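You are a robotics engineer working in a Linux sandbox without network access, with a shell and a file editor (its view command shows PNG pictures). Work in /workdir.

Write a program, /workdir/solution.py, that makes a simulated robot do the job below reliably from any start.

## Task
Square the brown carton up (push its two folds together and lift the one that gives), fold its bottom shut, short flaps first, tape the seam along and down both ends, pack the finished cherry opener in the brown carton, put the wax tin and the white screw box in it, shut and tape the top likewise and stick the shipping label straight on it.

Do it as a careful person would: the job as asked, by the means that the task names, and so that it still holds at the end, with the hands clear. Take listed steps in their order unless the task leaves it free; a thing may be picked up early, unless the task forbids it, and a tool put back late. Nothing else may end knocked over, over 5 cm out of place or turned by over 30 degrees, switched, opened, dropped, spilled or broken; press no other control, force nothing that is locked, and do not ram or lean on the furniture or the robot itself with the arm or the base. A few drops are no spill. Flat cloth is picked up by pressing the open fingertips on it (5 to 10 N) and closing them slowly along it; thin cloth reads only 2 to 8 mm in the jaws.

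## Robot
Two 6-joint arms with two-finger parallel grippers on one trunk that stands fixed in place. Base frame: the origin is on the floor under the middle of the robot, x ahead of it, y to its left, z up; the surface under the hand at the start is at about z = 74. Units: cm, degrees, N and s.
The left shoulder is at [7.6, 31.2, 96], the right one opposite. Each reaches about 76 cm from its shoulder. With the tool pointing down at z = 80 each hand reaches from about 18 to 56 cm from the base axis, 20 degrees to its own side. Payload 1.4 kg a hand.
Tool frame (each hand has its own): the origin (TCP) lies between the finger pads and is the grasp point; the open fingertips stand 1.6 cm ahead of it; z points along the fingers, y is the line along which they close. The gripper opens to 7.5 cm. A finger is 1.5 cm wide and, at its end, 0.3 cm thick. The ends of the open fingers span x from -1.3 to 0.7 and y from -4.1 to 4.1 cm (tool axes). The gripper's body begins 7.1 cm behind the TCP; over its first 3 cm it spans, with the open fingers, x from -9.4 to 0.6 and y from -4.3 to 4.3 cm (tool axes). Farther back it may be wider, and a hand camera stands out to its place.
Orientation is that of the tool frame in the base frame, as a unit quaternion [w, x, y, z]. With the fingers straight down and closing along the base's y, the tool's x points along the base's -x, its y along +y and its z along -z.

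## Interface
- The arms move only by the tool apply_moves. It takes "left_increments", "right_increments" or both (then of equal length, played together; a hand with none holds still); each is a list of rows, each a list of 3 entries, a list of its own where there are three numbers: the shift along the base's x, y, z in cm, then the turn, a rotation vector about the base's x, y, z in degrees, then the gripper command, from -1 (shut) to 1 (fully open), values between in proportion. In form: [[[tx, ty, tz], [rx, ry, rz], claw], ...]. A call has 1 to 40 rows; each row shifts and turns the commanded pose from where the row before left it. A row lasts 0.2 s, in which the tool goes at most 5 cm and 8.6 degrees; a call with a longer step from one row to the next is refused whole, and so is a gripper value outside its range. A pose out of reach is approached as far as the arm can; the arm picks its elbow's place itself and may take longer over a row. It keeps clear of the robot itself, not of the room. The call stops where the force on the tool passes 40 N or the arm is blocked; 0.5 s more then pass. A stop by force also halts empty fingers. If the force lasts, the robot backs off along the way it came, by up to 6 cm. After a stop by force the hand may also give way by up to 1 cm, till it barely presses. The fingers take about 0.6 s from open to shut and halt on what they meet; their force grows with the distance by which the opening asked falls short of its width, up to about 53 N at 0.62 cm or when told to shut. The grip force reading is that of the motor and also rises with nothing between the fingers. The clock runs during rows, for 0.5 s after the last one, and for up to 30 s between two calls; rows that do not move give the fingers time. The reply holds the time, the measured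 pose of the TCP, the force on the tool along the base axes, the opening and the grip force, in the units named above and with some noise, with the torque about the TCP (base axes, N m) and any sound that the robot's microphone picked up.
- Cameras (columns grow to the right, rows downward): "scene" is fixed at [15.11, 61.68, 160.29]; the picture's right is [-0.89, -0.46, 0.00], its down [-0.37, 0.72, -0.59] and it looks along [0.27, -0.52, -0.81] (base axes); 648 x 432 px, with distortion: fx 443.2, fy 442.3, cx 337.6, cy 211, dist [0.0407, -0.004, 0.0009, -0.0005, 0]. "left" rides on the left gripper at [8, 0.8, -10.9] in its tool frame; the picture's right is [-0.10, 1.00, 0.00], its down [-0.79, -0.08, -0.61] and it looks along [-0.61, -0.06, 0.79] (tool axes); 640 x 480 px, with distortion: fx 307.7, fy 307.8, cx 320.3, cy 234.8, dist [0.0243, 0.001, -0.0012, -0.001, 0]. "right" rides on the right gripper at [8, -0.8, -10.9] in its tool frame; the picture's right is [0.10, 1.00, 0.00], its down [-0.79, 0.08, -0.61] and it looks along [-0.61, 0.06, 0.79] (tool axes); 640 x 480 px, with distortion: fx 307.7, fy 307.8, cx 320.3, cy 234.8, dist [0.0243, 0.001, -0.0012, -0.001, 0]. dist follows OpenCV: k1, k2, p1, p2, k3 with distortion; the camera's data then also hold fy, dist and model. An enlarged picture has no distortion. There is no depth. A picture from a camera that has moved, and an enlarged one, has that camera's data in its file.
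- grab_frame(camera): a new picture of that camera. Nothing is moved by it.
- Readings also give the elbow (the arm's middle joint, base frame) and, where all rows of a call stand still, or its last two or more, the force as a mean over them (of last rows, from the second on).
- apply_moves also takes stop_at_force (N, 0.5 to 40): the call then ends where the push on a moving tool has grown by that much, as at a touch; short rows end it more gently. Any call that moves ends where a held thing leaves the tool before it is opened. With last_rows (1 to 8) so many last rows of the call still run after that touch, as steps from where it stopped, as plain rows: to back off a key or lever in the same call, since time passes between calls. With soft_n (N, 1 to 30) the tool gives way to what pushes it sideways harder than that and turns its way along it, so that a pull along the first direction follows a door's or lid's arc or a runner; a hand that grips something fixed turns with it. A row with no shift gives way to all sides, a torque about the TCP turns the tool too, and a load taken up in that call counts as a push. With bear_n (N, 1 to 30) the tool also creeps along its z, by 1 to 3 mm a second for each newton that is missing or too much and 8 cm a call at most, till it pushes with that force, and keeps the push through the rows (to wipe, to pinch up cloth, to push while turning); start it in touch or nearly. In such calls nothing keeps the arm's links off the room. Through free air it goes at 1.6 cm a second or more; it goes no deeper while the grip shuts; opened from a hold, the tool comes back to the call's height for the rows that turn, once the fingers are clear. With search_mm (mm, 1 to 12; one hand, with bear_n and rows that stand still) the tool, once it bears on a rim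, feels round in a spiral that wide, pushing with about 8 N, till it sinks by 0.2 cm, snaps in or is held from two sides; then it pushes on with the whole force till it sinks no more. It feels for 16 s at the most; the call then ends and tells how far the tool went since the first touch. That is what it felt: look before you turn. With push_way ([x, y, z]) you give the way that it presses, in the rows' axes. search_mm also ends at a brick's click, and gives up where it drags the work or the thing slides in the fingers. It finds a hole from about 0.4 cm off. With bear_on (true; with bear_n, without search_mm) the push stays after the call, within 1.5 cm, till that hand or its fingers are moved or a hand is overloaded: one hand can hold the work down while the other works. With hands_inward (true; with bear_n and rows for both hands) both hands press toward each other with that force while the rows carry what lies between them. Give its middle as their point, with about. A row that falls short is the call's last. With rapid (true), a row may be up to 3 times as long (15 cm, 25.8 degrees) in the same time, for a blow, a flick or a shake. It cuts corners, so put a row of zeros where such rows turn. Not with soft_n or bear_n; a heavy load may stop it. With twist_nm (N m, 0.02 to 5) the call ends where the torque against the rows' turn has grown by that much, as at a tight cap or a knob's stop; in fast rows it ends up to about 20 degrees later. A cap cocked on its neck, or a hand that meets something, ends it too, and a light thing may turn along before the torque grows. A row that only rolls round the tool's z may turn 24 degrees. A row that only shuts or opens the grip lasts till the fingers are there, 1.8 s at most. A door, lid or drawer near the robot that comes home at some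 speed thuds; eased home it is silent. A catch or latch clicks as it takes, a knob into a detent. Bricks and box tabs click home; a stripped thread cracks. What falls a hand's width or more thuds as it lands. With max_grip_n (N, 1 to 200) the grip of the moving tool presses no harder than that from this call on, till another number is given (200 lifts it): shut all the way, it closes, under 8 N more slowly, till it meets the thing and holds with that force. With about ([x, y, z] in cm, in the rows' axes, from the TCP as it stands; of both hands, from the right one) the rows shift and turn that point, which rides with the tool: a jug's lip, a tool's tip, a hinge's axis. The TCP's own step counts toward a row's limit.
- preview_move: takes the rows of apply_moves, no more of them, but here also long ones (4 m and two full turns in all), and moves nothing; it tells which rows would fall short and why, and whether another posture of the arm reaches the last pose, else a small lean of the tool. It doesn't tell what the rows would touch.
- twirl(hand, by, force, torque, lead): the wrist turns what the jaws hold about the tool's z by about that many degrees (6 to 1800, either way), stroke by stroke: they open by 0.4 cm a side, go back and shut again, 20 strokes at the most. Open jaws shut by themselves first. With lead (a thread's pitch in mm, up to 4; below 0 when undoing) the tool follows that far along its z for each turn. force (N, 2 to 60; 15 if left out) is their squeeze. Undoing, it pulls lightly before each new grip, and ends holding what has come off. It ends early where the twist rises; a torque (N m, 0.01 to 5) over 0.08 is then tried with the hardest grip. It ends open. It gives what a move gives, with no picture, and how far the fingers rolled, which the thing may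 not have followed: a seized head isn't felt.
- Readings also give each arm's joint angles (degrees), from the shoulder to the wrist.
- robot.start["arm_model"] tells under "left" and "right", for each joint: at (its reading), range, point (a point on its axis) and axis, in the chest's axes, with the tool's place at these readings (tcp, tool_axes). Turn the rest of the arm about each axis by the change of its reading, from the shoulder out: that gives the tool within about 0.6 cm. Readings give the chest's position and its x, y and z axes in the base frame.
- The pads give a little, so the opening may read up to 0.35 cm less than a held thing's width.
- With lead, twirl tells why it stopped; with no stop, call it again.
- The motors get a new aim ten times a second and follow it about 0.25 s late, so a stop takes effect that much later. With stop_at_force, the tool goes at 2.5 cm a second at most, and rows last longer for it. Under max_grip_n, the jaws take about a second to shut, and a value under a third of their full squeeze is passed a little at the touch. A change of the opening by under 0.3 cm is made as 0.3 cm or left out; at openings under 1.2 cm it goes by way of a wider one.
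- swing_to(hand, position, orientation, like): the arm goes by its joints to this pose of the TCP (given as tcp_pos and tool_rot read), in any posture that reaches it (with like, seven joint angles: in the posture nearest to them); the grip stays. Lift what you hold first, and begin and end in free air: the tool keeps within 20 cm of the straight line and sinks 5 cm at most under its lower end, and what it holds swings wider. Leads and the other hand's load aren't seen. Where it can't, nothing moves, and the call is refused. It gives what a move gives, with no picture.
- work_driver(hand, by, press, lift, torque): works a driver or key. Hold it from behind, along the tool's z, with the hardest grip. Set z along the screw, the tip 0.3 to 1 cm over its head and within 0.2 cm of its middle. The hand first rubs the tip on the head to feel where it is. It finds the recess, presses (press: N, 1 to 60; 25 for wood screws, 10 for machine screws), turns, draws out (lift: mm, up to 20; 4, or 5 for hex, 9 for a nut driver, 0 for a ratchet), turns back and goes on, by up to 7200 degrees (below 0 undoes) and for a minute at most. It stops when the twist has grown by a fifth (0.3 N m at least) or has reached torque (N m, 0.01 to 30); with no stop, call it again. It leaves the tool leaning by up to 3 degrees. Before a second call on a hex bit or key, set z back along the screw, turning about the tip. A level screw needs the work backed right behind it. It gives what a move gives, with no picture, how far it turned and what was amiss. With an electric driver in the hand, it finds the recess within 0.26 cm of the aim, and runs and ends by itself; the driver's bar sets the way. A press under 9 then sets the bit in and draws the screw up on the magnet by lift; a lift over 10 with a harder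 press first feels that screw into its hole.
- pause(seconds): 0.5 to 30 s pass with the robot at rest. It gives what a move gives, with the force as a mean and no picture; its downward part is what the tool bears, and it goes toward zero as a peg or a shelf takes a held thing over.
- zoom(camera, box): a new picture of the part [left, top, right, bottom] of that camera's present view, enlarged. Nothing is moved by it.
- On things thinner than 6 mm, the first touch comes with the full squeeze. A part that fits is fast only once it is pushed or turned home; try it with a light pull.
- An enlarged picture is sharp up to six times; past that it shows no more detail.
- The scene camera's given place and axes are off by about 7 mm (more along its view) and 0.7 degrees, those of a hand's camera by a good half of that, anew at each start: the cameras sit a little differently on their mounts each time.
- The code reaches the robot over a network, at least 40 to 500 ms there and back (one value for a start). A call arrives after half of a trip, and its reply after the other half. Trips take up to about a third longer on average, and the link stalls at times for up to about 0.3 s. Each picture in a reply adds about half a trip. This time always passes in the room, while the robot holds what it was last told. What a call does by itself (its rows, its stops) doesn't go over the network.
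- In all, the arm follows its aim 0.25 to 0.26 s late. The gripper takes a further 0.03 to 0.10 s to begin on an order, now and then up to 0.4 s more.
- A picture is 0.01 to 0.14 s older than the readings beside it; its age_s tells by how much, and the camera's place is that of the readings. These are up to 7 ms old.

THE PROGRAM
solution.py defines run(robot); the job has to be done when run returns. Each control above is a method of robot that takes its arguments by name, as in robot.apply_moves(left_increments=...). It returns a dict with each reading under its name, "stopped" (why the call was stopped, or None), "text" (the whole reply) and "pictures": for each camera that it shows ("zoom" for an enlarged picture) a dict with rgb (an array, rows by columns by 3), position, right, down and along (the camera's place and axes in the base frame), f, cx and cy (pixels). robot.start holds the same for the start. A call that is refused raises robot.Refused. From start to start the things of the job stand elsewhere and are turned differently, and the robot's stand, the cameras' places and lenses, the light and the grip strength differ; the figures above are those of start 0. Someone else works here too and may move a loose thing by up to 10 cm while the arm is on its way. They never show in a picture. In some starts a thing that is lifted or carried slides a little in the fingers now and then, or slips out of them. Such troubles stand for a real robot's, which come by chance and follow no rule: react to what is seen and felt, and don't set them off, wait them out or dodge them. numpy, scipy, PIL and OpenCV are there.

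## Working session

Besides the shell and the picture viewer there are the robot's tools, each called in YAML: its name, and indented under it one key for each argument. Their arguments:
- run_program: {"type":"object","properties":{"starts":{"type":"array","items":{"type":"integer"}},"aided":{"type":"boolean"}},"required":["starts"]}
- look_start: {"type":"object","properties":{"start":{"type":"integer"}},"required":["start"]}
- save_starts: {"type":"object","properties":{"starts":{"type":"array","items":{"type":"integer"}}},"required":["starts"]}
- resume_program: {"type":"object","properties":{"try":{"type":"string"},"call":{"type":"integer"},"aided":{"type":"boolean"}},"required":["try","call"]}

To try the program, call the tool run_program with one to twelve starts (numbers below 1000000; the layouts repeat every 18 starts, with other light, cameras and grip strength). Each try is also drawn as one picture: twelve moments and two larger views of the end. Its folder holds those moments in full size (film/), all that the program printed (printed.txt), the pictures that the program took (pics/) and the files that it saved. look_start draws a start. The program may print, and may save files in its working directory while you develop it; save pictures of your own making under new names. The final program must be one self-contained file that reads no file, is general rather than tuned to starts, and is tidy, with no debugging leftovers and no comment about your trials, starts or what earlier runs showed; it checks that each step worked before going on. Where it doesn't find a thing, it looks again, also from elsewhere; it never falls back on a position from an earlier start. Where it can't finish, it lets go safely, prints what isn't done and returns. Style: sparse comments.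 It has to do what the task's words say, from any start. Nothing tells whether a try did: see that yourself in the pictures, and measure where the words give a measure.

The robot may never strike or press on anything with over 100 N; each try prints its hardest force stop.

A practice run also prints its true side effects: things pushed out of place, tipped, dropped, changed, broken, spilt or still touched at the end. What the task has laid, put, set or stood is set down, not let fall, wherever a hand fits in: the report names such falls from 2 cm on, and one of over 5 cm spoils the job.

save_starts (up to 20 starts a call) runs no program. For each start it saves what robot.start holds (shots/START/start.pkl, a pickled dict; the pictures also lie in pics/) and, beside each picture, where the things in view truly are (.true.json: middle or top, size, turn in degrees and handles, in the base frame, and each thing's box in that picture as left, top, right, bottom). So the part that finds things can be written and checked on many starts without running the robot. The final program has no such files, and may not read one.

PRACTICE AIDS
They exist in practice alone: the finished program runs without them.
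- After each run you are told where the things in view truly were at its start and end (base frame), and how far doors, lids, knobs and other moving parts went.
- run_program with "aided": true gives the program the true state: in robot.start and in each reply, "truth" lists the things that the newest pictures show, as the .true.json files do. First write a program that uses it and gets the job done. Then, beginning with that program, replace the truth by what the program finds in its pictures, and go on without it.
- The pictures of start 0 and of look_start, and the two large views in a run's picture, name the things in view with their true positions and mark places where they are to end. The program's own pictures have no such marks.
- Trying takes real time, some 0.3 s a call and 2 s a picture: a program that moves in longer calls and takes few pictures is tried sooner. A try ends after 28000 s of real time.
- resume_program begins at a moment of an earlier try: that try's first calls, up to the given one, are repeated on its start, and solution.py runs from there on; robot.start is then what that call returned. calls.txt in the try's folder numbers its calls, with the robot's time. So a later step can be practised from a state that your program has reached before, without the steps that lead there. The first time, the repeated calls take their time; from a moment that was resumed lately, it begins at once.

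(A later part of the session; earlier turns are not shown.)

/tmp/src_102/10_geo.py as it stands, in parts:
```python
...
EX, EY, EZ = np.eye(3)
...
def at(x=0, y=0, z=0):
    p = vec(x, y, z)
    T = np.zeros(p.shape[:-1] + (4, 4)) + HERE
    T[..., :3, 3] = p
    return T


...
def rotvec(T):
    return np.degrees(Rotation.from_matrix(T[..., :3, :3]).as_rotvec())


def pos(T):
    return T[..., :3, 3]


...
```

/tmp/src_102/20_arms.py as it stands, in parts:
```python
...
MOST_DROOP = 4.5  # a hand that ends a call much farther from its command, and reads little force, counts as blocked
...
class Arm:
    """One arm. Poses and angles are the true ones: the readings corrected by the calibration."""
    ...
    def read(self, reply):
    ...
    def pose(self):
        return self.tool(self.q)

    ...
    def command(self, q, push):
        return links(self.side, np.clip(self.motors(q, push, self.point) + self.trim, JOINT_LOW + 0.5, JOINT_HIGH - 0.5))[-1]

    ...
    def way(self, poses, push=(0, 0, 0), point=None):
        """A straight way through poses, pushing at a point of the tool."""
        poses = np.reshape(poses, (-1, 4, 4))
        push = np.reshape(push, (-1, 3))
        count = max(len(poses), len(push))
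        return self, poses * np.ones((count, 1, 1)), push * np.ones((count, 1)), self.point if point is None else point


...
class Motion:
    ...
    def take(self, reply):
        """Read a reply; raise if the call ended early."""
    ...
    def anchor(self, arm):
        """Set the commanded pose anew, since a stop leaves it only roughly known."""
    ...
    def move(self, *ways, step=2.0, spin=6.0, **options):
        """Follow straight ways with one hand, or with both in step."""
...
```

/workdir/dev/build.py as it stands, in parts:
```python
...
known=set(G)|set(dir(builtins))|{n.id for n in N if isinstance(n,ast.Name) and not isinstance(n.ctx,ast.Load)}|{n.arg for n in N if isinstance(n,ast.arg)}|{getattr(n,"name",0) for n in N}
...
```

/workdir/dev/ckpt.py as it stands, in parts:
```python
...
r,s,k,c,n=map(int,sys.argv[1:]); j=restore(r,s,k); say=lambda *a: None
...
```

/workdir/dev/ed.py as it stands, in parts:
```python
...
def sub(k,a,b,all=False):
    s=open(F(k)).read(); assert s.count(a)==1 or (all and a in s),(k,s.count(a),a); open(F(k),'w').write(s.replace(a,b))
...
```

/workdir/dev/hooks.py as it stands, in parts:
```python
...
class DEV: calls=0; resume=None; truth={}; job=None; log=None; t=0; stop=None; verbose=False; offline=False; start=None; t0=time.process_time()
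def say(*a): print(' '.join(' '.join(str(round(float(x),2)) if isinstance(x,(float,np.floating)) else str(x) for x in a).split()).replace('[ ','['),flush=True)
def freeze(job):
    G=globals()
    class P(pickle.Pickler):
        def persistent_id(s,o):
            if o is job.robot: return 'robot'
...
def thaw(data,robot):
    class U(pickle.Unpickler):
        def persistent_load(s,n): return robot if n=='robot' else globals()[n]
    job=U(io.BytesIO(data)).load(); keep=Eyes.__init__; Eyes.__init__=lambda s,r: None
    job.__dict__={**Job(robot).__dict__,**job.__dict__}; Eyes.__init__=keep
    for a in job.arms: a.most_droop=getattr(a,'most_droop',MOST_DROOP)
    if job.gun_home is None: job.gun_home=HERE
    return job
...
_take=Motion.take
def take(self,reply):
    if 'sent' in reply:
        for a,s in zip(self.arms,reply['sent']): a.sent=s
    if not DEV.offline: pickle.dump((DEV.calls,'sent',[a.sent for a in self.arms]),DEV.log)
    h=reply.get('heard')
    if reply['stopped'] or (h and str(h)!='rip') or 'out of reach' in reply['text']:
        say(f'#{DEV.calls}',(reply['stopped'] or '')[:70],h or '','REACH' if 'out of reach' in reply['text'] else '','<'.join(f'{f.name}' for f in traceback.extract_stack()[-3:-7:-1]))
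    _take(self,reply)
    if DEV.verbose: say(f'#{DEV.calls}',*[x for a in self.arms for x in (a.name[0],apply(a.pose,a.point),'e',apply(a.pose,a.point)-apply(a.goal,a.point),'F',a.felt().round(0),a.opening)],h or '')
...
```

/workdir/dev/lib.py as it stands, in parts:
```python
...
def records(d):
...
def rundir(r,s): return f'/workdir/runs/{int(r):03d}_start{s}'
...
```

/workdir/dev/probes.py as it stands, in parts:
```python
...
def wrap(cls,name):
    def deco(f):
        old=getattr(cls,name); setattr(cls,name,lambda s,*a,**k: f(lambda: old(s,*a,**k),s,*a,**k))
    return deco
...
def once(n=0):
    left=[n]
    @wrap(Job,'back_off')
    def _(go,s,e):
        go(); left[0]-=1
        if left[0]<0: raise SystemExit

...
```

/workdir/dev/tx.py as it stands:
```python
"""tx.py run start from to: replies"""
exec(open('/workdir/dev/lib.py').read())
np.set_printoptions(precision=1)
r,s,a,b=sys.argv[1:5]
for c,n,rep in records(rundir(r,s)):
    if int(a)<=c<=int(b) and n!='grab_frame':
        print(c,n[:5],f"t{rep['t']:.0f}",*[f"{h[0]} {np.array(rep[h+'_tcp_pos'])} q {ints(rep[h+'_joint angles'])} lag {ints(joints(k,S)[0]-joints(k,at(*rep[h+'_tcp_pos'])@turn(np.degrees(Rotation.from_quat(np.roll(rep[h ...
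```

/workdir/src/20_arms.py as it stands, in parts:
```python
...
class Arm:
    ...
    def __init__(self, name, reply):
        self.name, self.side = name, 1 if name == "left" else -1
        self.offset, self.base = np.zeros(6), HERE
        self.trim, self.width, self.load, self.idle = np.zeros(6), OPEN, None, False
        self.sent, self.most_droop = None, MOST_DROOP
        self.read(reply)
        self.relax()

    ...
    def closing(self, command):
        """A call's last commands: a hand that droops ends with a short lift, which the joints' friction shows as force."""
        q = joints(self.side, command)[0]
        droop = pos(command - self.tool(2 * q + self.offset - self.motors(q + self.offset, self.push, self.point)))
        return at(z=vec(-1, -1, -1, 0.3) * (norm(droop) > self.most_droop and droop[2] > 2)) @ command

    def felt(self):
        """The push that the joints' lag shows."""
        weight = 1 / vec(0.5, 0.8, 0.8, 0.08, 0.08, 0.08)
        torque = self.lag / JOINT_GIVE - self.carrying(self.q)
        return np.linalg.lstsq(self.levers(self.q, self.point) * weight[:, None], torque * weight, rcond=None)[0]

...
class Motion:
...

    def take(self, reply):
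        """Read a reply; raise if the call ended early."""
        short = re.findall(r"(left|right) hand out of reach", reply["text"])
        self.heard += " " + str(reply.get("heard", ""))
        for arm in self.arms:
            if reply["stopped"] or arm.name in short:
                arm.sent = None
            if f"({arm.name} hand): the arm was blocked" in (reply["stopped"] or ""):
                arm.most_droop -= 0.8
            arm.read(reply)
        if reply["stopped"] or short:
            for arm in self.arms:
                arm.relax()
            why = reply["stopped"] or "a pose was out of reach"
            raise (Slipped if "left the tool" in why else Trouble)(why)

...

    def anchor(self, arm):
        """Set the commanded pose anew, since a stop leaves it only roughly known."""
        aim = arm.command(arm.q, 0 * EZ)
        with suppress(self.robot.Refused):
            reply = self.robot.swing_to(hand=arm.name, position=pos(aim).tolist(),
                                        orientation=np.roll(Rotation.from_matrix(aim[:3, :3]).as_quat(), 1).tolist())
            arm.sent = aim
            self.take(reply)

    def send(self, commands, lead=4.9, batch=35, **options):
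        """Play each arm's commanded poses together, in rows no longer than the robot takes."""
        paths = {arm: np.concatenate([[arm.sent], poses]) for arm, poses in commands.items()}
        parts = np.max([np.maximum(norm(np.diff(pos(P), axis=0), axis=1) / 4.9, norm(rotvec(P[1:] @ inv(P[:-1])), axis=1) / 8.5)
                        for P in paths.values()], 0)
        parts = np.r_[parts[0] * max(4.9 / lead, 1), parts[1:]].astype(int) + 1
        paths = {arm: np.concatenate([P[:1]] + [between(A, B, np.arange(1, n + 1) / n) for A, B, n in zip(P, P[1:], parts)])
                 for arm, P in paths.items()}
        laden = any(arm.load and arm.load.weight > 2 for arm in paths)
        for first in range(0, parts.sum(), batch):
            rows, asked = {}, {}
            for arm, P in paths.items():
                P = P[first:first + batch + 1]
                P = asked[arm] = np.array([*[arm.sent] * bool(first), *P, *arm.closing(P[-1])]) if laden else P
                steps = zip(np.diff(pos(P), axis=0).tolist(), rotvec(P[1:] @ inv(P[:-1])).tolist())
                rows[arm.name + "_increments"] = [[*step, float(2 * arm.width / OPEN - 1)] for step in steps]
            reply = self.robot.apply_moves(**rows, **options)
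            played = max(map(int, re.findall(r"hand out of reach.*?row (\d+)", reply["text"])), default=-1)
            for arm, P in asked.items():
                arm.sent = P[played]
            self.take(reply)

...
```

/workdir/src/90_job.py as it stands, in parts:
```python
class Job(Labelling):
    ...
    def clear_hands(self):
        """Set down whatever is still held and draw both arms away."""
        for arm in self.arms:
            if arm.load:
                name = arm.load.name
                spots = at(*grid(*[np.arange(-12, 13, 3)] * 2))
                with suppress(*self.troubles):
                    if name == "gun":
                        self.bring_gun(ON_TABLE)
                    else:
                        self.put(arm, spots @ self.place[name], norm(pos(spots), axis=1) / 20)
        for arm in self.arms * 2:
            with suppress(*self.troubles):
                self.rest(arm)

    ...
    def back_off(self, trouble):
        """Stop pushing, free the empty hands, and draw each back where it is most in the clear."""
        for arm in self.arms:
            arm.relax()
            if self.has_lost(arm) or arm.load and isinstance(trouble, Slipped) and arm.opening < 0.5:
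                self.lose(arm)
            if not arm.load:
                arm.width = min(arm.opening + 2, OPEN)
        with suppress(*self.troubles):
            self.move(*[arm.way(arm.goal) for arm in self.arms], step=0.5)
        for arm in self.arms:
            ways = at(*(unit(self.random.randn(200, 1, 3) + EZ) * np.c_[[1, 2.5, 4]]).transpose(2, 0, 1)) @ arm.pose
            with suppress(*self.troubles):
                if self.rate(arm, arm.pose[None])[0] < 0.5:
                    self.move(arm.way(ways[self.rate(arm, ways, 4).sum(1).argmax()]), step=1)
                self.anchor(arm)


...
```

```bash
cd /workdir && cat dev/x4.py; cat dev/ckpt.py; dev/py - <<'E'
exec(open('/workdir/dev/lib.py').read())
for c,n,rep in records(rundir(102,186)):
    if c in(237,): print(rep['text'][:900]); print(rep['stopped'])
E
```

```text
def start(job,k):
    a,b=job.arms; R=job.robot
    job.hold(a,'gun',GUN_GRIPS[FOR_LEFT]); a.width=0; b.width=6.2
    for arm in job.arms: arm.sent=None; arm.read(R.start); arm.relax(); job.anchor(arm); arm.most_droop=MOST_DROOP
    job.shift(b,vec(0,-4,5)); job.rest(b); P=at(3,2,3)@a.goal; out=[]
    @wrap(Job,'take')
    def _(go,s,r): DEV.F=norm(r['left_force']); go()
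    for i in range(45):
        try:
            job.move(a.way(at(*job.random.uniform(-4,4,3)*(1 if i%3 else 0))@P if i%5 else at(z=-.3)@a.goal),step=(.7,2,4)[i%4%3]); out.append(f'{DEV.F:.1f}/{(a.pose-a.goal)[2,3]:.1f}')
        except Trouble as e: out.append('B'); job.anchor(a)
    say(*out); job.bare={n:np.ones(9,bool) for n in('left','right')}; return 5
DEV.start=start
"""ckpt.py run start step call newstep: make a checkpoint in the middle of a step (file stepNN.pkl, runs `step` again)"""
exec(open('/workdir/dev/lib.py').read())
r,s,k,c,n=map(int,sys.argv[1:]); j=restore(r,s,k); say=lambda *a: None
old=Motion.take
def take(self,rep):
    old(self,rep)
    if next(x[0] for x in self.robot.r.R if x[1]!="grab_frame")>c: raise SystemExit
Motion.take=take
try: j.work(k)
except SystemExit: pass
Motion.take=old
pickle.dump((k,c,freeze(j)),open(rundir(r,s)+f'/step{n:02d}.pkl','wb')); print([(a.load and a.load.name,a.opening) for a in j.arms])
t: 576.9
left_tcp_pos: [37.89, 8.56, 96.51]
left_tool_rot: [0.221, 0.653, 0.69, -0.221]
left_force: [-0.5, -0.5, 0.2]
left_torque: [-0.08, -0.02, -0.01]
left_opening: 6.29
left_grip_force: 0.0
left_joint angles: [25.4, 12.7, 0.0, 96.1, 52.7, 58.1, -56.1]
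left_elbow: [13.1, 26.7, 121.8]
right_tcp_pos: [37.63, -19.86, 107.73]
right_tool_rot: [0.678, 0.034, 0.733, 0.035]
right_force: [0.5, -0.6, 0.3]
right_torque: [0.04, -0.06, -0.03]
right_opening: 2.18
right_grip_force: 54.9
right_joint angles: [32.0, -38.2, 0.0, 148.1, -14.7, 121.5, 8.3]
right_elbow: [-6.11, -37.6, 116.81]
right joints allow a turn about the tool's z of: [110.0, -120.0]
chest position: [0.01, -0.01, 95.99]
chest axes: [[1.0, 0.0, -0.0001], [0.0, 1.0, 0.0], [0.0001, 0.0, 1.0]]
stops so far: 1
stopped in row 10 (right hand): the arm was blocked; the commanded pose is now the measured one
stopped in row 10 (right hand): the arm was blocked; the commanded pose is now the measured one
```

```bash
cd /workdir && dev/py dev/ckpt.py 102 186 5 235 20 && cat > dev/x5.py <<'E'
def start(job,k):
    b,a=job.arms; a.most_droop=99; P=a.goal.copy()
    Arm.closing=lambda s,c: []
    @wrap(Job,'take')
    def _(go,s,r): DEV.F=norm(r['right_force']); DEV.rep=r; go()
    for opt in ({},{'soft_n':30},{'stop_at_force':40},{'twist_nm':5},{'rapid':True},{'stop_at_force':40,'last_rows':2},{'soft_n':30}):
        out=[]; t=DEV.t
        for dz in (-2,-4,-2,0,-3,0):
            try:
                job.move(a.way(at(z=dz)@P),**opt); out.append(f'{DEV.F:.1f}/{pos(a.pose-a.goal)}{norm(rotvec(a.pose@inv(a.goal))):.1f}')
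            except (Trouble,job.robot.Refused) as e: out.append('B' if 'blocked' in str(e) else str(e)[:60]); job.anchor(a)
        say(opt,*out,DEV.t-t,DEV.rep['text'].split('chest axes')[1][60:300])
    return None
DEV.start=start
E
python3 dev/build.py x5.py from=102:186:20
```

```text
[(None, 6.29), ('gun', 2.18)]
resume 102_start186 call 235
2240 lines
```

resume_program:
  try: "102_start186"
  call: 235

```text
start 186: the program ran to its end; ended at 684 s after 79 calls; force stops 0; side effects: tape gun is still touched; picture: runs/103_start186/film.png
truly, at the start (base frame, cm): brown carton middle [40.5, 1.7, 74.2], turned -81.0 degrees; finished cherry opener middle [37.4, 37.4, 76.0], turned 177.0 degrees; brown carton inside top [35.1, 0.9, 82.6], turned -81.0 degrees; wax tin middle [57.4, 32.2, 75.1], turned -9.0 degrees; white screw box middle [70.4, 26.8, 75.0], turned -30.0 degrees; shipping label middle [63.6, -37.0, 81.5], turned -98.0 degrees; brown carton left wall middle [39.5, 8.4, 74.9], turned to 2.0 degrees (shut 90.0, open 0.0); brown carton left bottom flap middle [29.7, 6.9, 74.9], turned to 0.0 degrees (shut 90.0, open 0.0); brown carton back bottom flap middle [32.8, -16.1, 75.1], turned to 0.0 degrees (shut 90.0, open 0.0); brown carton front bottom flap middle [30.3, 0.2, 74.2], turned to 0.0 degrees (shut 90.0, open 0.0); brown carton left top flap middle [49.2, 9.8, 74.9], turned to 0.0 degrees (shut 90.0, open 0.0); brown carton back wall middle [42.9, -14.6, 75.1], turned to 178.0 degrees (shut 90.0, open 0.0); brown carton front top flap middle [50.6, 3.2, 74.2], turned to 0.0 degrees (shut 90.0, open 0.0); brown carton back top flap middle [53.1, -13.1, 75.1], turned to 0.0 degrees (shut 90.0, open 0.0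); blue tape gun middle [40.4, -37.6, 76.9], turned 10.0 degrees; leaflet middle [69.1, -3.5, 87.3], turned -83.0 degrees
truly, at the end (base frame, cm): brown carton middle [29.8, 2.4, 88.4], turned -89.0 degrees; finished cherry opener middle [37.4, 37.4, 76.0], turned 177.0 degrees; brown carton inside top [38.3, 2.6, 93.9], turned -89.0 degrees; wax tin middle [57.4, 32.2, 75.1], turned -9.0 degrees; white screw box middle [70.4, 26.8, 75.0], turned -30.0 degrees; shipping label middle [63.6, -37.0, 81.5], turned -98.0 degrees; blue tape gun middle [37.6, -23.2, 107.9], turned 154.0 degrees; brown carton back bottom flap middle [42.5, 2.5, 94.4], turned to 90.6 degrees (shut 90.0, open 0.0); brown carton front bottom flap middle [34.0, 2.5, 94.4], turned to 90.6 degrees (shut 90.0, open 0.0); brown carton left bottom flap middle [38.0, 13.5, 93.6], turned to 96.1 degrees (shut 90.0, open 0.0); brown carton back wall middle [46.7, 2.6, 88.4], turned to 90.7 degrees (shut 90.0, open 0.0); brown carton left wall middle [38.0, 17.7, 88.4], turned to 89.3 degrees (shut 90.0, open 0.0); brown carton left top flap middle [38.0, 17.6, 78.5], turned to 1.2 degrees (shut 90.0, open 0.0); brown carton back top flap middle [46.7, 2.6, 78.1], turned to 0.5 degrees (shut 90.0, open 0.0); brown carton front top flap middle [29.9, 2.4, 78.1], turned to 1.0 degrees (shut 90.0, open 0.0); leaflet middle [69.1, -3.5, 87.3], turned -83.0 degrees
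truly, parts that move: brown carton left wall turns from 90 (shut) to 0 (open) degrees: 2 at the start, 2 to 134 on the way, 89.3 at the end; brown carton left bottom flap turns from 90 (shut) to 0 (open) degrees: 0 at the start, 0 to 159.6 on the way, 96.1 at the end; brown carton back bottom flap turns from 90 (shut) to 0 (open) degrees: 0 at the start, 0 to 90.7 on the way, 90.6 at the end; brown carton front bottom flap turns from 90 (shut) to 0 (open) degrees: 0 at the start, 0 to 90.6 on the way, 90.6 at the end; brown carton left top flap turns from 90 (shut) to 0 (open) degrees: 0 at the start, 0 to 3 on the way, 1.2 at the end; brown carton back wall turns from 90 (shut) to 0 (open) degrees: 178 at the start, 46 to 178 on the way, 90.7 at the end; brown carton front top flap turns from 90 (shut) to 0 (open) degrees: 0 at the start, -0.9 to 3.2 on the way, 1 at the end; brown carton back top flap turns from 90 (shut) to 0 (open) degrees: 0 at the start, -0.6 to 6.3 on the way, 0.5 at the end
```

```bash
cd /workdir; cut -c1-700 runs/103_start186/printed.txt | head -30
```

```text
#236 stopped in row 2 (right hand): the arm was blocked; the commanded pose <lambda><_<<lambda><send
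#238 stopped in row 2 (right hand): the arm was blocked; the commanded pose <lambda><_<<lambda><send
#240 stopped in row 3 (right hand): the arm was blocked; the commanded pose <lambda><_<<lambda><send
#242 stopped in row 4 (right hand): the arm was blocked; the commanded pose <lambda><_<<lambda><send
#244 stopped in row 2 (right hand): the arm was blocked; the commanded pose <lambda><_<<lambda><send
#246 stopped in row 4 (right hand): the arm was blocked; the commanded pose <lambda><_<<lambda><send
{} B B B B B B 16.4 stops so far: 6
#248 stopped in row 2 (right hand): the arm was blocked; the commanded pose <lambda><_<<lambda><send
#250 stopped in row 2 (right hand): the arm was blocked; the commanded pose <lambda><_<<lambda><send
#252 stopped in row 3 (right hand): the arm was blocked; the commanded pose <lambda><_<<lambda><send
#255 stopped in row 2 (right hand): the arm was blocked; the commanded pose <lambda><_<<lambda><send
#257 stopped in row 4 (right hand): the arm was blocked; the commanded pose <lambda><_<<lambda><send
{'soft_n': 30} B B B 2.1/[0. 0.1 -0.4]0.7 B B 14.8 stops so far: 11
#259 stopped in row 2 (right hand): the arm was blocked; the commanded pose <lambda><_<<lambda><send
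#261 stopped in row 2 (right hand): the arm was blocked; the commanded pose <lambda><_<<lambda><send
#263 stopped in row 3 (right hand): the arm was blocked; the commanded pose <lambda><_<<lambda><send
#265 stopped in row 3 (right hand): the arm was blocked; the commanded pose <lambda><_<<lambda><send
#268 stopped in row 2 (right hand): the arm was blocked; the commanded pose <lambda><_<<lambda><send
{'stop_at_force': 40} B B B B 2.3/[0.1 0. -0.1]0.6 B 19.5 stops so far: 16
#270 stopped in row 2 (right hand): the arm was blocked; the commanded pose <lambda><_<<lambda><send
#272 stopped in row 2 (right hand): the arm was blocked; the commanded pose <lambda><_<<lambda><send
#274 stopped in row 3 (right hand): the arm was blocked; the commanded pose <lambda><_<<lambda><send
#276 stopped in row 3 (right hand): the arm was blocked; the commanded pose <lambda><_<<lambda><send
{'twist_nm': 5} B B B B 3.4/[0.1 0.1 -0.2]0.6 2.0/[-0.1 -0.1 -0.1]0.5 13.1 stops so far: 20
#280 stopped in row 2 (right hand): the arm was blocked; the commanded pose <lambda><_<<lambda><send
#282 stopped in row 2 (right hand): the arm was blocked; the commanded pose <lambda><_<<lambda><send
#284 stopped in row 3 (right hand): the arm was blocked; the commanded pose <lambda><_<<lambda><send
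#286 stopped in row 3 (right hand): the arm was blocked; the commanded pose <lambda><_<<lambda><send
#288 stopped in row 2 (right hand): the arm was blocked; the commanded pose <lambda><_<<lambda><send
#290 stopped in row 4 (right hand): the arm was blocked; the commanded pose <lambda><_<<lambda><send
```

```bash
cd /workdir && cat dev/ed.py && dev/py - <<'E'
exec(open('/workdir/dev/ed.py').read())
sub(20,'''        for arm in self.arms:
            if reply["stopped"] or arm.name in short:
                arm.sent = None
            if f"({arm.name} hand): the arm was blocked" in (reply["stopped"] or ""):
                arm.most_droop -= 0.8
            arm.read(reply)
        if reply["stopped"] or short:
''','''        aims = {arm: arm.sent for arm in self.arms}
        for arm in self.arms:
            if reply["stopped"] or arm.name in short:
                arm.sent = None
            arm.read(reply)
        if may_droop and any(arm.only_droops(aim, reply["stopped"] or "") for arm, aim in aims.items()):
            for arm, aim in aims.items():
                self.anchor(arm, aim)
        elif reply["stopped"] or short:
''')
sub(20,'''    def take(self, reply):
        """Read a reply; raise if the call ended early."""''','''    def take(self, reply, may_droop=False):
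        """Read a reply; raise if the call ended early."""''')
sub(70,'''    def take(self, reply):
        super().take(reply)''','''    def take(self, reply, may_droop=False):
        super().take(reply, may_droop)''')
sub(20,'''    def anchor(self, arm):
        """Set the commanded pose anew, since a stop leaves it only roughly known."""
        aim = arm.command(arm.q, 0 * EZ)
''','''    def anchor(self, arm, aim):
        """Set the commanded pose anew, since a stop leaves it only roughly known."""
''')
sub(90,'self.anchor(arm)','self.anchor(arm, arm.command(arm.q, 0 * EZ))')
sub(20,'''                arm.sent = P[played]
            self.take(reply)''','''                arm.sent = P[played]
            self.take(reply, laden)''')
sub(20,'''    def felt(self):''','''    def only_droops(self, aim, stop):
        """Whether the robot called this arm blocked just because its load holds the hand so far below its aim."""
        miss = pos(aim - self.read_pose)
        return self.load and f"({self.name} hand): the arm was blocked" in stop and norm(miss[:2]) < 4.5 and miss[2] < 12

    def felt(self):''')
E
cat > dev/x5.py <<'E'
@wrap(Job,'anchor')
def _(go,s,a,aim):
    e=pos(a.pose-a.goal); t=DEV.t; go(); say('   anchor',a.name[0],e,'>',pos(a.pose-a.goal),norm(rotvec(a.pose@inv(a.goal))),a.sent is aim,DEV.t-t)
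once(2)
E
python3 dev/build.py x5.py from=102:186:20 stop=6
```

```text
import glob
def F(k): return glob.glob(f'/workdir/src/{k}_*.py')[0] if isinstance(k,int) else '/workdir/dev/'+k
def sub(k,a,b,all=False):
    s=open(F(k)).read(); assert s.count(a)==1 or (all and a in s),(k,s.count(a),a); open(F(k),'w').write(s.replace(a,b))
def redef(k,name,text):
    """replace a def (method or function) by name"""
    import re
    s=open(F(k)).read(); m=re.search(r'^( *)def '+name+r'\(.*\n(?:(?:\1 +.*)?\n)*',s,re.M); assert m,name
    old=m.group(0); tail=old[len(old.rstrip('\n')):]
    open(F(k),'w').write(s[:m.start()]+(text.strip('\n')+tail if text else '')+s[m.end():])
resume 102_start186 call 235
2237 lines
```

resume_program:
  try: "102_start186"
  call: 235

```text
start 186: the program ran to its end; ended at 572 s after 1 calls; force stops 0; side effects: tape gun is still touched; picture: runs/104_start186/film.png
truly, at the start (base frame, cm): brown carton middle [40.5, 1.7, 74.2], turned -81.0 degrees; finished cherry opener middle [37.4, 37.4, 76.0], turned 177.0 degrees; brown carton inside top [35.1, 0.9, 82.6], turned -81.0 degrees; wax tin middle [57.4, 32.2, 75.1], turned -9.0 degrees; white screw box middle [70.4, 26.8, 75.0], turned -30.0 degrees; shipping label middle [63.6, -37.0, 81.5], turned -98.0 degrees; brown carton left wall middle [39.5, 8.4, 74.9], turned to 2.0 degrees (shut 90.0, open 0.0); brown carton left bottom flap middle [29.7, 6.9, 74.9], turned to 0.0 degrees (shut 90.0, open 0.0); brown carton back bottom flap middle [32.8, -16.1, 75.1], turned to 0.0 degrees (shut 90.0, open 0.0); brown carton front bottom flap middle [30.3, 0.2, 74.2], turned to 0.0 degrees (shut 90.0, open 0.0); brown carton left top flap middle [49.2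, 9.8, 74.9], turned to 0.0 degrees (shut 90.0, open 0.0); brown carton back wall middle [42.9, -14.6, 75.1], turned to 178.0 degrees (shut 90.0, open 0.0); brown carton front top flap middle [50.6, 3.2, 74.2], turned to 0.0 degrees (shut 90.0, open 0.0); brown carton back top flap middle [53.1, -13.1, 75.1], turned to 0.0 degrees (shut 90.0, open 0.0); blue tape gun middle [40.4, -37.6, 76.9], turned 10.0 degrees; leaflet middle [69.1, -3.5, 87.3], turned -83.0 degrees
truly, at the end (base frame, cm): brown carton middle [29.8, 2.4, 88.4], turned -89.0 degrees; finished cherry opener middle [37.4, 37.4, 76.0], turned 177.0 degrees; brown carton inside top [38.3, 2.6, 93.9], turned -89.0 degrees; wax tin middle [57.4, 32.2, 75.1], turned -9.0 degrees; white screw box middle [70.4, 26.8, 75.0], turned -30.0 degrees; shipping label middle [63.6, -37.0, 81.5], turned -98.0 degrees; blue tape gun middle [38.9, -22.5, 112.2], turned 98.0 degrees; brown carton back bottom flap middle [42.5, 2.5, 94.4], turned to 90.6 degrees (shut 90.0, open 0.0); brown carton front bottom flap middle [34.0, 2.5, 94.4], turned to 90.6 degrees (shut 90.0, open 0.0); brown carton left bottom flap middle [38.0, 13.5, 93.6], turned to 96.1 degrees (shut 90.0, open 0.0); brown carton back wall middle [46.7, 2.6, 88.4], turned to 90.7 degrees (shut 90.0, open 0.0); brown carton left wall middle [38.0, 17.7, 88.4], turned to 89.3 degrees (shut 90.0, open 0.0); brown carton right bottom flap middle [38.6, -8.5, 93.5], turned to 97.8 degrees (shut 90.0, open 0.0); brown carton right wall middle [38.6, -12.7, 88.4], turned to 89.3 degrees (shut 90.0, open 0.0); brown carton left top flap middle [38.0, 17.6, 78.5], turned to 1.2 degrees (shut 90.0, open 0.0); brown carton back top flap middle [46.7, 2.6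, 78.1], turned to 0.5 degrees (shut 90.0, open 0.0)
truly, parts that move: brown carton left wall turns from 90 (shut) to 0 (open) degrees: 2 at the start, 2 to 89.3 on the way, 89.3 at the end; brown carton left bottom flap turns from 90 (shut) to 0 (open) degrees: 0 at the start, 0 to 96.1 on the way, 96.1 at the end; brown carton back bottom flap turns from 90 (shut) to 0 (open) degrees: 0 at the start, 0 to 90.6 on the way, 90.6 at the end; brown carton front bottom flap turns from 90 (shut) to 0 (open) degrees: 0 at the start, 0 to 90.6 on the way, 90.6 at the end; brown carton left top flap turns from 90 (shut) to 0 (open) degrees: 0 at the start, 0 to 1.2 on the way, 1.2 at the end; brown carton back wall turns from 90 (shut) to 0 (open) degrees: 178 at the start, 90.7 to 178 on the way, 90.7 at the end; brown carton front top flap turns from 90 (shut) to 0 (open) degrees: 0 at the start, 0 to 0 on the way, 0 at the end; brown carton back top flap turns from 90 (shut) to 0 (open) degrees: 0 at the start, 0 to 0.5 on the way, 0.5 at the end
```

```bash
cd /workdir; cut -c1-160 runs/104_start186/printed.txt | head -70
```

```text
== 5 tape the bottom #235 t570 cpu0
#236 strip right
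le "solution.py", line 2008, in work
    self.attempt(k, steps[k][1])
    ~~~~~~~~~~~~^^^^^^^^^^^^^^^^
  File "solution.py", line 2114, in attempt
    _attempt(self,k,step)
    ~~~~~~~~^^^^^^^^^^^^^
  File "solution.py", line 2032, in attempt
    return step()
  File "solution.py", line 1694, in tape_seam
    self.lay_strip(arm)
    ~~~~~~~~~~~~~~^^^^^
  File "solution.py", line 2141, in <lambda>
    old=getattr(cls,name); setattr(cls,name,lambda s,*a,**k: f(lambda: old(s,*a,**k),s,*a,**k))
                                                             ~^^^^^^^^^^^^^^^^^^^^^^^^^^^^^^^^
  File "solution.py", line 2204, in _
    try: go()
         ~~^^
  File "solution.py", line 2141, in <lambda>
    old=getattr(cls,name); setattr(cls,name,lambda s,*a,**k: f(lambda: old(s,*a,**k),s,*a,**k))
                                                                       ~~~^^^^^^^^^^
  File "solution.py", line 1728, in lay_strip
    self.travel(arm, self.gun_poses(arm, 0, 18, 4, 1, 0) @ inv(arm.load.pose))
    ~~~~~~~~~~~^^^^^^^^^^^^^^^^^^^^^^^^^^^^^^^^^^^^^^^^^^^^^^^^^^^^^^^^^^^^^^^
  File "solution.py", line 527, in travel
    self.send({arm: arm.command(q, np.zeros(3))})
    ~~~~~~~~~^^^^^^^^^^^^^^^^^^^^^^^^^^^^^^^^^^^^
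  File "solution.py", line 388, in send
    self.take(reply, laden)
    ~~~~~~~~~^^^^^^^^^^^^^^
  File "solution.py", line 1432, in take
    super().take(reply, may_droop)
    ~~~~~~~~~~~~^^^^^^^^^^^^^^^^^^
TypeError: take() takes 2 positional arguments but 3 were given

                                                                                                                                                                
```

```bash
cd /workdir && sed -i 's/^def take(self,reply):/def take(self,reply,*a):/; s/    _take(self,reply)$/    _take(self,reply,*a)/; s/for a,s in zip(self.arms,reply\[.sent.\]): a.sent=s/for b,s in zip(self.arms,reply["sent"]): b.sent=s/' dev/hooks.py && sed -i 's/def take(self,rep):/def take(self,rep,*a):/; s/old(self,rep)/old(self,rep,*a)/' dev/ckpt.py && grep -n "take" dev/mock.py; python3 dev/build.py x5.py from=102:186:20 stop=6
```

```text
resume 102_start186 call 235
2237 lines
```

resume_program:
  try: "102_start186"
  call: 235

```text
start 186: the program ran to its end; ended at 733 s after 76 calls; force stops 0; side effects: none; picture: runs/105_start186/film.png
truly, at the start (base frame, cm): brown carton middle [40.5, 1.7, 74.2], turned -81.0 degrees; finished cherry opener middle [37.4, 37.4, 76.0], turned 177.0 degrees; brown carton inside top [35.1, 0.9, 82.6], turned -81.0 degrees; wax tin middle [57.4, 32.2, 75.1], turned -9.0 degrees; white screw box middle [70.4, 26.8, 75.0], turned -30.0 degrees; shipping label middle [63.6, -37.0, 81.5], turned -98.0 degrees; brown carton left wall middle [39.5, 8.4, 74.9], turned to 2.0 degrees (shut 90.0, open 0.0); brown carton left bottom flap middle [29.7, 6.9, 74.9], turned to 0.0 degrees (shut 90.0, open 0.0); brown carton back bottom flap middle [32.8, -16.1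, 75.1], turned to 0.0 degrees (shut 90.0, open 0.0); brown carton front bottom flap middle [30.3, 0.2, 74.2], turned to 0.0 degrees (shut 90.0, open 0.0); brown carton left top flap middle [49.2, 9.8, 74.9], turned to 0.0 degrees (shut 90.0, open 0.0); brown carton back wall middle [42.9, -14.6, 75.1], turned to 178.0 degrees (shut 90.0, open 0.0); brown carton front top flap middle [50.6, 3.2, 74.2], turned to 0.0 degrees (shut 90.0, open 0.0); brown carton back top flap middle [53.1, -13.1, 75.1], turned to 0.0 degrees (shut 90.0, open 0.0); blue tape gun middle [40.4, -37.6, 76.9], turned 10.0 degrees; leaflet middle [69.1, -3.5, 87.3], turned -83.0 degrees
truly, at the end (base frame, cm): brown carton middle [29.9, 2.3, 88.4], turned -89.0 degrees; finished cherry opener middle [37.4, 37.4, 76.0], turned 177.0 degrees; brown carton inside top [38.3, 2.5, 93.9], turned -89.0 degrees; wax tin middle [57.4, 32.2, 75.1], turned -9.0 degrees; white screw box middle [70.4, 26.8, 75.0], turned -30.0 degrees; shipping label middle [63.6, -37.0, 81.5], turned -98.0 degrees; brown carton right bottom flap middle [38.6, -8.6, 93.5], turned to 97.8 degrees (shut 90.0, open 0.0); brown carton front bottom flap middle [34.1, 2.4, 94.4], turned to 90.6 degrees (shut 90.0, open 0.0); brown carton right wall middle [38.6, -12.8, 88.4], turned to 89.4 degrees (shut 90.0, open 0.0); brown carton back bottom flap middle [42.6, 2.4, 94.4], turned to 90.5 degrees (shut 90.0, open 0.0); brown carton left bottom flap middle [38.1, 13.4, 93.6], turned to 96.9 degrees (shut 90.0, open 0.0); brown carton back wall middle [46.8, 2.5, 88.4], turned to 90.6 degrees (shut 90.0, open 0.0); brown carton left wall middle [38.0, 17.6, 88.4], turned to 89.4 degrees (shut 90.0, open 0.0); brown carton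 right top flap middle [38.6, -12.8, 78.5], turned to -0.0 degrees (shut 90.0, open 0.0); brown carton front top flap middle [30.0, 2.3, 78.1], turned to 1.6 degrees (shut 90.0, open 0.0); brown carton back top flap middle [46.8, 2.5, 78.1], turned to -1.0 degrees (shut 90.0, open 0.0)
truly, parts that move: brown carton left wall turns from 90 (shut) to 0 (open) degrees: 2 at the start, 2 to 89.4 on the way, 89.4 at the end; brown carton left bottom flap turns from 90 (shut) to 0 (open) degrees: 0 at the start, 0 to 96.9 on the way, 96.9 at the end; brown carton back bottom flap turns from 90 (shut) to 0 (open) degrees: 0 at the start, 0 to 90.7 on the way, 90.5 at the end; brown carton front bottom flap turns from 90 (shut) to 0 (open) degrees: 0 at the start, 0 to 90.6 on the way, 90.6 at the end; brown carton left top flap turns from 90 (shut) to 0 (open) degrees: 0 at the start, 0 to 1.2 on the way, 1.1 at the end; brown carton back wall turns from 90 (shut) to 0 (open) degrees: 178 at the start, 90.6 to 178 on the way, 90.6 at the end; brown carton front top flap turns from 90 (shut) to 0 (open) degrees: 0 at the start, -2.5 to 2.1 on the way, 1.6 at the end; brown carton back top flap turns from 90 (shut) to 0 (open) degrees: 0 at the start, -1.5 to 4.4 on the way, -1 at the end
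```

```bash
cd /workdir; cut -c1-130 runs/105_start186/printed.txt | head -70
```

```text
== 5 tape the bottom #235 t570 cpu0
#240 see k1 [37.6 1.9 -0.1] 90 92 90 91 90 d [0. -0.2 0.1] m0.92/1
#244 load r [0.2 -0.1 0.3] [0.3 0.9 0.1] m0.67
#247 stopped in row 10 (right hand): the arm was blocked; the commanded pos send<move<lay_strip<<lambda>
anchor l [-0.3 0.8 0.6] > [-0.2 0.9 0.6] 2.3 True 1.0
anchor r [-0.7 -0.2 -3.3] > [-0.1 0.1 -0.2] 0.68 True 0.9
#250 stopped in row 5 (right hand): the arm was blocked; the commanded pose send<move<settle<lay_strip
anchor l [-0.2 0.6 0.6] > [-0.2 0.8 0.6] 1.81 True 1.0
anchor r [-0.4 -0.4 -3.2] > [0.1 -0.1 -0.1] 0.5 True 1.0
#253 stopped in row 13 (right hand): the arm was blocked; the commanded pos rip, snap send<move<rips<<lambda>
anchor l [-0. 0.5 0.6] > [0.1 0.6 0.6] 1.56 True 1.0
anchor r [-0.4 -0.6 -3. ] > [0. -0.1 0. ] 0.3 True 1.0
#256 stopped in row 15 (right hand): the arm was blocked; the commanded pos rip, snap send<move<rips<<lambda>
anchor l [0.2 0.4 0.7] > [0.2 0.6 0.6] 1.5 True 1.0
anchor r [-0.5 -0.4 -2.9] > [0.1 -0.1 0. ] 0.53 True 0.9
#259 stopped in row 18 (right hand): the arm was blocked; the commanded pos rip, rip, snap send<move<rips<<lambda>
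anchor l [0.4 0.2 0.7] > [0.4 0.6 0.7] 1.84 True 1.0
anchor r [-0.4 -0.3 -3.1] > [0.1 0.1 -0.1] 0.42 True 1.0
#262 stopped in row 18 (right hand): the arm was blocked; the commanded pos rip, snap send<move<rips<<lambda>
anchor l [0.6 0.2 0.7] > [0.5 0.5 0.6] 2.26 True 1.0
anchor r [-0.3 -0.3 -2.9] > [0.2 -0.1 -0. ] 0.66 True 1.0
#276 snap send<move<lay_strip<<lambda>
#276 strip right RRRRRRRRR
#279 load r [-0. 0.1 0. ] [-0.4 0.1 -1. ] m1.01
#288 load l [-0.3 0.2 -0.3] [0.1 -1. 0.9] m0.76
#303 locate gun 54 -41 9
#311 see k1 [37.4 1.8 -0.5] 90 90 90 90 90 d [-0.2 -0.1 -0.4] m0.97/1
#311 tape TTTTTTTTT TTTTTTTTT
halt at 6 #311 t733 cpu5
                                                                                                                                  
```

```bash
cd /workdir && dev/py - <<'E'
exec(open('/workdir/dev/ed.py').read())
sub(20,'self.sent, self.most_droop = None, MOST_DROOP','self.sent = None')
sub(20,'self.most_droop and','MOST_DROOP and')
sub('hooks.py',"    for a in job.arms: a.most_droop=getattr(a,'most_droop',MOST_DROOP)\n","")
E
grep -n "found\|gun\|load\|!!" runs/102_start188/printed.txt | cut -c1-120 | head -40; SRC=/tmp/src_102 dev/py dev/tx.py 102 188 283 291 r | cut -c1-150;  grep -n "found\|gun\|load\|!!" runs/102_start181/printed.txt | cut -c1-120 | head -20; SRC=/tmp/src_102 dev/py dev/tx.py 102 181 289 308 r | cut -c1-150
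```

```text
2:found [31. -6.3 4.6] lea 49 -3 5 gun 45 -40 12 ope 29 34 -1 tin 57 39 0 lab 61 -35 -3 box 51 27 44
22:#178 locate gun 44 -40 10
23:#182 picked gun r t18 y0 w2.18 5 2 20 [0.2 0. -2.6]
24:#185 load r [-0.1 0.3 -0.4] [-0. 2.4 -0.3] m0.89
26:#201 load l [-0.2 0.2 -1. ] [0. -2.8 -0.1] m0.60
29:#226 load l [-0.1 -0.4 -0.1] [-0.4 -1.4 1.6] m0.80
31:#242 load r [0.2 -0.5 -0.1] [0.9 -2.4 -0.5] m0.70
34:#263 load r [0.1 0.2 -0.2] [-0.2 -2.4 -0. ] m1.00
35:#273 load l [0.1 -0.2 -0.6] [-0.2 1.9 0.4] m0.80
37:#289 !! stopped in row 2 (right hand): the force on the tool passed its limit at 40 N (the readings are from after th
38:#297 locate gun 50 -41 12
41:#307 locate gun 50 -42 10
42:#312 picked gun r t6 y0 w2.18 0 0 3 [-0.2 0.1 -0.5]
43:#315 load r [0.3 0.4 -0.4] [-0.1 2.2 -0.1] m0.85
44:#326 load l [0.5 -0.2 -0.7] [-0.1 2.1 0.6] m0.86
46:#342 !! stopped in row 2 (right hand): the force on the tool passed its limit at 40 N (the readings are from after th
47:#350 locate gun 49 -41 11
50:#360 locate gun 49 -42 10
51:#364 picked gun r t0 y0 w2.18 0 0 2 [-0.2 0.1 -0.3]
52:#368 load r [0.3 0.4 -0.2] [-0.1 1.3 -0. ] m0.98
53:#379 load l [0.4 -0.2 -0.6] [-0.1 4. 0.1] m0.78
54:#396 locate gun 49 -41 12
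57:#404 !! the tape gun is not back in its place tape_seam
60:#417 locate gun 49 -42 10
61:#422 picked gun r t0 y0 w2.18 0 0 2 [-0.3 0.2 -0.4]
62:#425 load r [0.1 -0.1 -0.4] [-0.5 2.7 2. ] m0.82
63:#436 load l [0.2 -0.2 -0.6] [-0.2 4.5 0.8] m0.69
64:#452 locate gun 49 -41 12
82:#540 load l [0.3 0. 0.5] [0.1 -0.3 -0.5] m0.83
108:#702 locate gun 48 -42 10
109:#706 picked gun r t0 y0 w2.18 0 0 4 [-0.4 0.1 -0.5]
110:#710 load r [0.1 0.4 -0.2] [0.3 1.8 -0.2] m1.00
112:#727 load l [-0. -0.2 -0.6] [0.5 -1. 0.1] m0.58
115:#751 load l [-0. -0.1 -0.5] [0.2 -1.8 1.2] m0.76
117:#767 load r [0.4 -0.3 -0.2] [-0. -2.2 -0.8] m0.69
120:#791 load r [-0.2 -0.1 -0.3] [0.6 -2.2 0. ] m0.98
121:#802 load l [0.3 -0.2 -0.4] [-0.1 3.5 0.9] m0.73
122:#802 !! the right hand cannot reach its way move<hand_over<bring_gun<tape_seam
123:#809 load l [0.1 -0.1 -0.5] [-0.2 1.1 -0.1] m0.75
124:#828 locate gun 49 -42 11
283 apply t658 r [ 26.6 -41.5  80.7] q -17 32 0 114 53 101 -22 lag 0 0 0 1 -1 -1 F 0 0 1 o2.18 g53 |  
284 apply t660 r [ 26.6 -41.6  80.7] q -17 32 0 114 53 102 -23 lag -1 0 1 1 -1 -1 F 1 0 -1 o2.18 g53 |  
285 apply t661 r [ 26.6 -41.7  80.6] q -17 32 0 115 52 102 -23 lag -1 0 1 2 -1 -1 F 1 0 2 o2.18 g53 |  
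286 apply t663 r [ 26.5 -41.8  80.5] q -18 32 0 115 52 102 -23 lag -1 0 1 2 -1 -1 F 1 1 2 o2.18 g53 |  
287 apply t666 r [ 28.2 -42.4  78.3] q -18 34 0 115 45 101 -24 lag 0 5 2 2 -2 0 F -6 1 19 o2.18 g53 |  
288 apply t667 r [ 28.2 -42.4  78.2] q -18 34 0 115 45 101 -24 lag 0 6 2 0 -2 0 F -6 1 22 o2.18 g53 |  
289 apply t668 r [ 27.8 -42.3  78. ] q -18 35 0 115 45 101 -24 lag -1 -1 1 0 0 -1 F -3 0 2 o3.71 g0 | stopped in row 2 (right hand): the force on the 
290 apply t669 r [ 27.6 -42.5  77.9] q -18 35 0 115 45 101 -24 lag 0 1 1 1 -1 0 F 3 0 5 o5.7 g0 |  
291 apply t670 r [ 27.6 -42.5  77.9] q -18 35 0 115 45 101 -24 lag 0 1 1 1 -1 0 F 3 2 4 o5.7 g0 |  
2:found [29.4 -3.6 6.2] lea 46 8 1 gun 44 -40 11 ope 27 33 -1 tin 47 42 0 lab 53 -35 4 box 48 34 22
22:#179 locate gun 44 -41 9
23:#187 picked gun r t18 y0 w2.19 1 0 5 [0.2 -0.1 -1.5]
24:#191 load r [-0.5 0.3 -0.1] [0.3 0.4 -0.1] m1.00
26:#207 load l [-0.3 -0.1 -1.1] [-0.3 -1.5 -0.1] m0.59
29:#232 load l [0.4 -0.2 -0.2] [-0.2 -2.5 1.9] m0.75
31:#248 load r [-0.4 -0.1 -0.5] [-0.2 -4.1 -0.4] m0.73
34:#271 load r [0.1 -0.2 -0. ] [-0.2 -0.5 0. ] m1.00
35:#281 load l [0.2 -0.1 -0.4] [-0.2 1.7 -0.2] m0.70
36:#291 !! the right hand meets something settle<put<bring_gun<tape_seam
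37:#296 !! the right hand meets something settle<put<bring_gun<tape_seam
38:#307 locate gun 47 -37 22
53:#382 !! stopped in row 10 (left hand): the held thing left the tool; the commanded pose is now the measured one move<
63:#441 load l [0.1 -0. 0.6] [0.3 0.2 0.2] m0.83
87:#568 !! the right hand has no room to work choose<prop_poses<crease<fold_long_flaps
89:#575 !! the right hand has no room to work choose<prop_poses<crease<fold_long_flaps
91:#582 !! the right hand has no room to work choose<prop_poses<crease<fold_long_flaps
93:#589 !! the right hand has no room to work choose<prop_poses<crease<fold_long_flaps
95:#596 !! the right hand has no room to work choose<prop_poses<crease<fold_long_flaps
97:#603 !! the right hand has no room to work choose<prop_poses<crease<fold_long_flaps
289 apply t659 r [ 17.3   5.1 115.9] q 45 -4 0 111 1 16 60 lag 0 -1 -2 -2 0 -1 F -1 -1 -4 o2.19 g52 |  
290 apply t661 r [ 17.3   5.1 115.9] q 45 -4 0 111 1 16 60 lag 0 -1 -2 -2 0 -1 F -1 -1 -4 o2.19 g52 |  
291 apply t668 r [ 28.8 -41.7  82.3] q -15 22 0 120 46 100 -34 lag 0 5 2 3 -3 1 F -9 1 19 o2.43 g52 |  
292 apply t671 r [ 29.9 -41.7  83.2] q -16 21 0 118 47 99 -34 lag 0 0 1 -1 -1 0 F -2 -1 2 o2.19 g52 |  
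293 apply t673 r [ 29.9 -41.7  83.2] q -16 21 0 118 47 99 -34 lag 0 0 1 -1 -1 0 F -2 0 1 o2.19 g52 |  
294 swing t674 r [ 29.9 -41.7  83.2] q -16 21 0 118 47 99 -34 lag 0 0 1 -1 -1 0 F -2 0 1 o2.19 g52 |  
295 swing t674 r [ 29.9 -41.8  83.3] q -16 20 0 118 47 98 -34 lag 0 -1 -1 0 0 0 F 3 -1 0 o2.19 g52 |  
296 apply t677 r [ 28.2 -41.6  82.6] q -16 22 0 119 48 100 -34 lag 0 5 2 1 -4 1 F -9 1 19 o2.34 g52 |  
297 apply t680 r [ 28.8 -41.5  83.1] q -16 21 0 118 48 99 -34 lag 0 0 0 0 0 0 F -1 1 0 o2.22 g52 |  
298 swing t681 r [ 28.8 -41.5  83.1] q -16 21 0 118 48 99 -34 lag 0 0 0 0 0 0 F -1 1 0 o2.22 g52 |  
299 swing t682 r [ 28.8 -41.6  83.2] q -16 21 0 118 49 99 -34 lag 0 -1 0 0 0 0 F -2 0 0 o2.22 g52 |  
300 apply t684 r [ 24.8 -41.5  80.6] q -15 27 0 122 48 103 -33 lag 0 0 -1 1 0 0 F -1 1 0 o2.19 g52 |  
301 apply t685 r [ 25.2 -41.6  80.3] q -15 28 0 122 48 103 -33 lag 0 0 -1 1 0 0 F -2 0 0 o2.19 g52 |  
302 apply t688 r [ 26.6 -41.9  78.1] q -16 32 0 121 42 102 -34 lag 0 4 1 -2 -1 1 F -5 -1 17 o2.19 g52 |  
303 apply t689 r [ 26.7 -41.9  78. ] q -16 32 0 121 42 102 -34 lag 0 5 1 -3 -1 1 F -7 -2 21 o2.19 g52 |  
304 apply t690 r [ 26.6 -42.   78.1] q -16 32 0 121 43 102 -34 lag 0 0 0 -1 0 0 F -1 0 -1 o4.68 g0 |  
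305 apply t691 r [ 28.9 -41.3  83.3] q -14 27 0 112 56 102 -32 lag 0 -1 0 0 0 0 F 0 0 -2 o4.68 g0 |  
306 apply t693 r [ 35.2 -36.1  87.5] q -1 25 0 102 62 101 -38 lag 0 -1 0 0 0 0 F 0 0 -1 o4.68 g0 |  
308 apply t697 r [ 35.2 -36.   87.5] q 0 25 0 102 62 101 -38 lag 0 -1 0 0 0 0 F 0 0 0 o4.68 g0 |  
```

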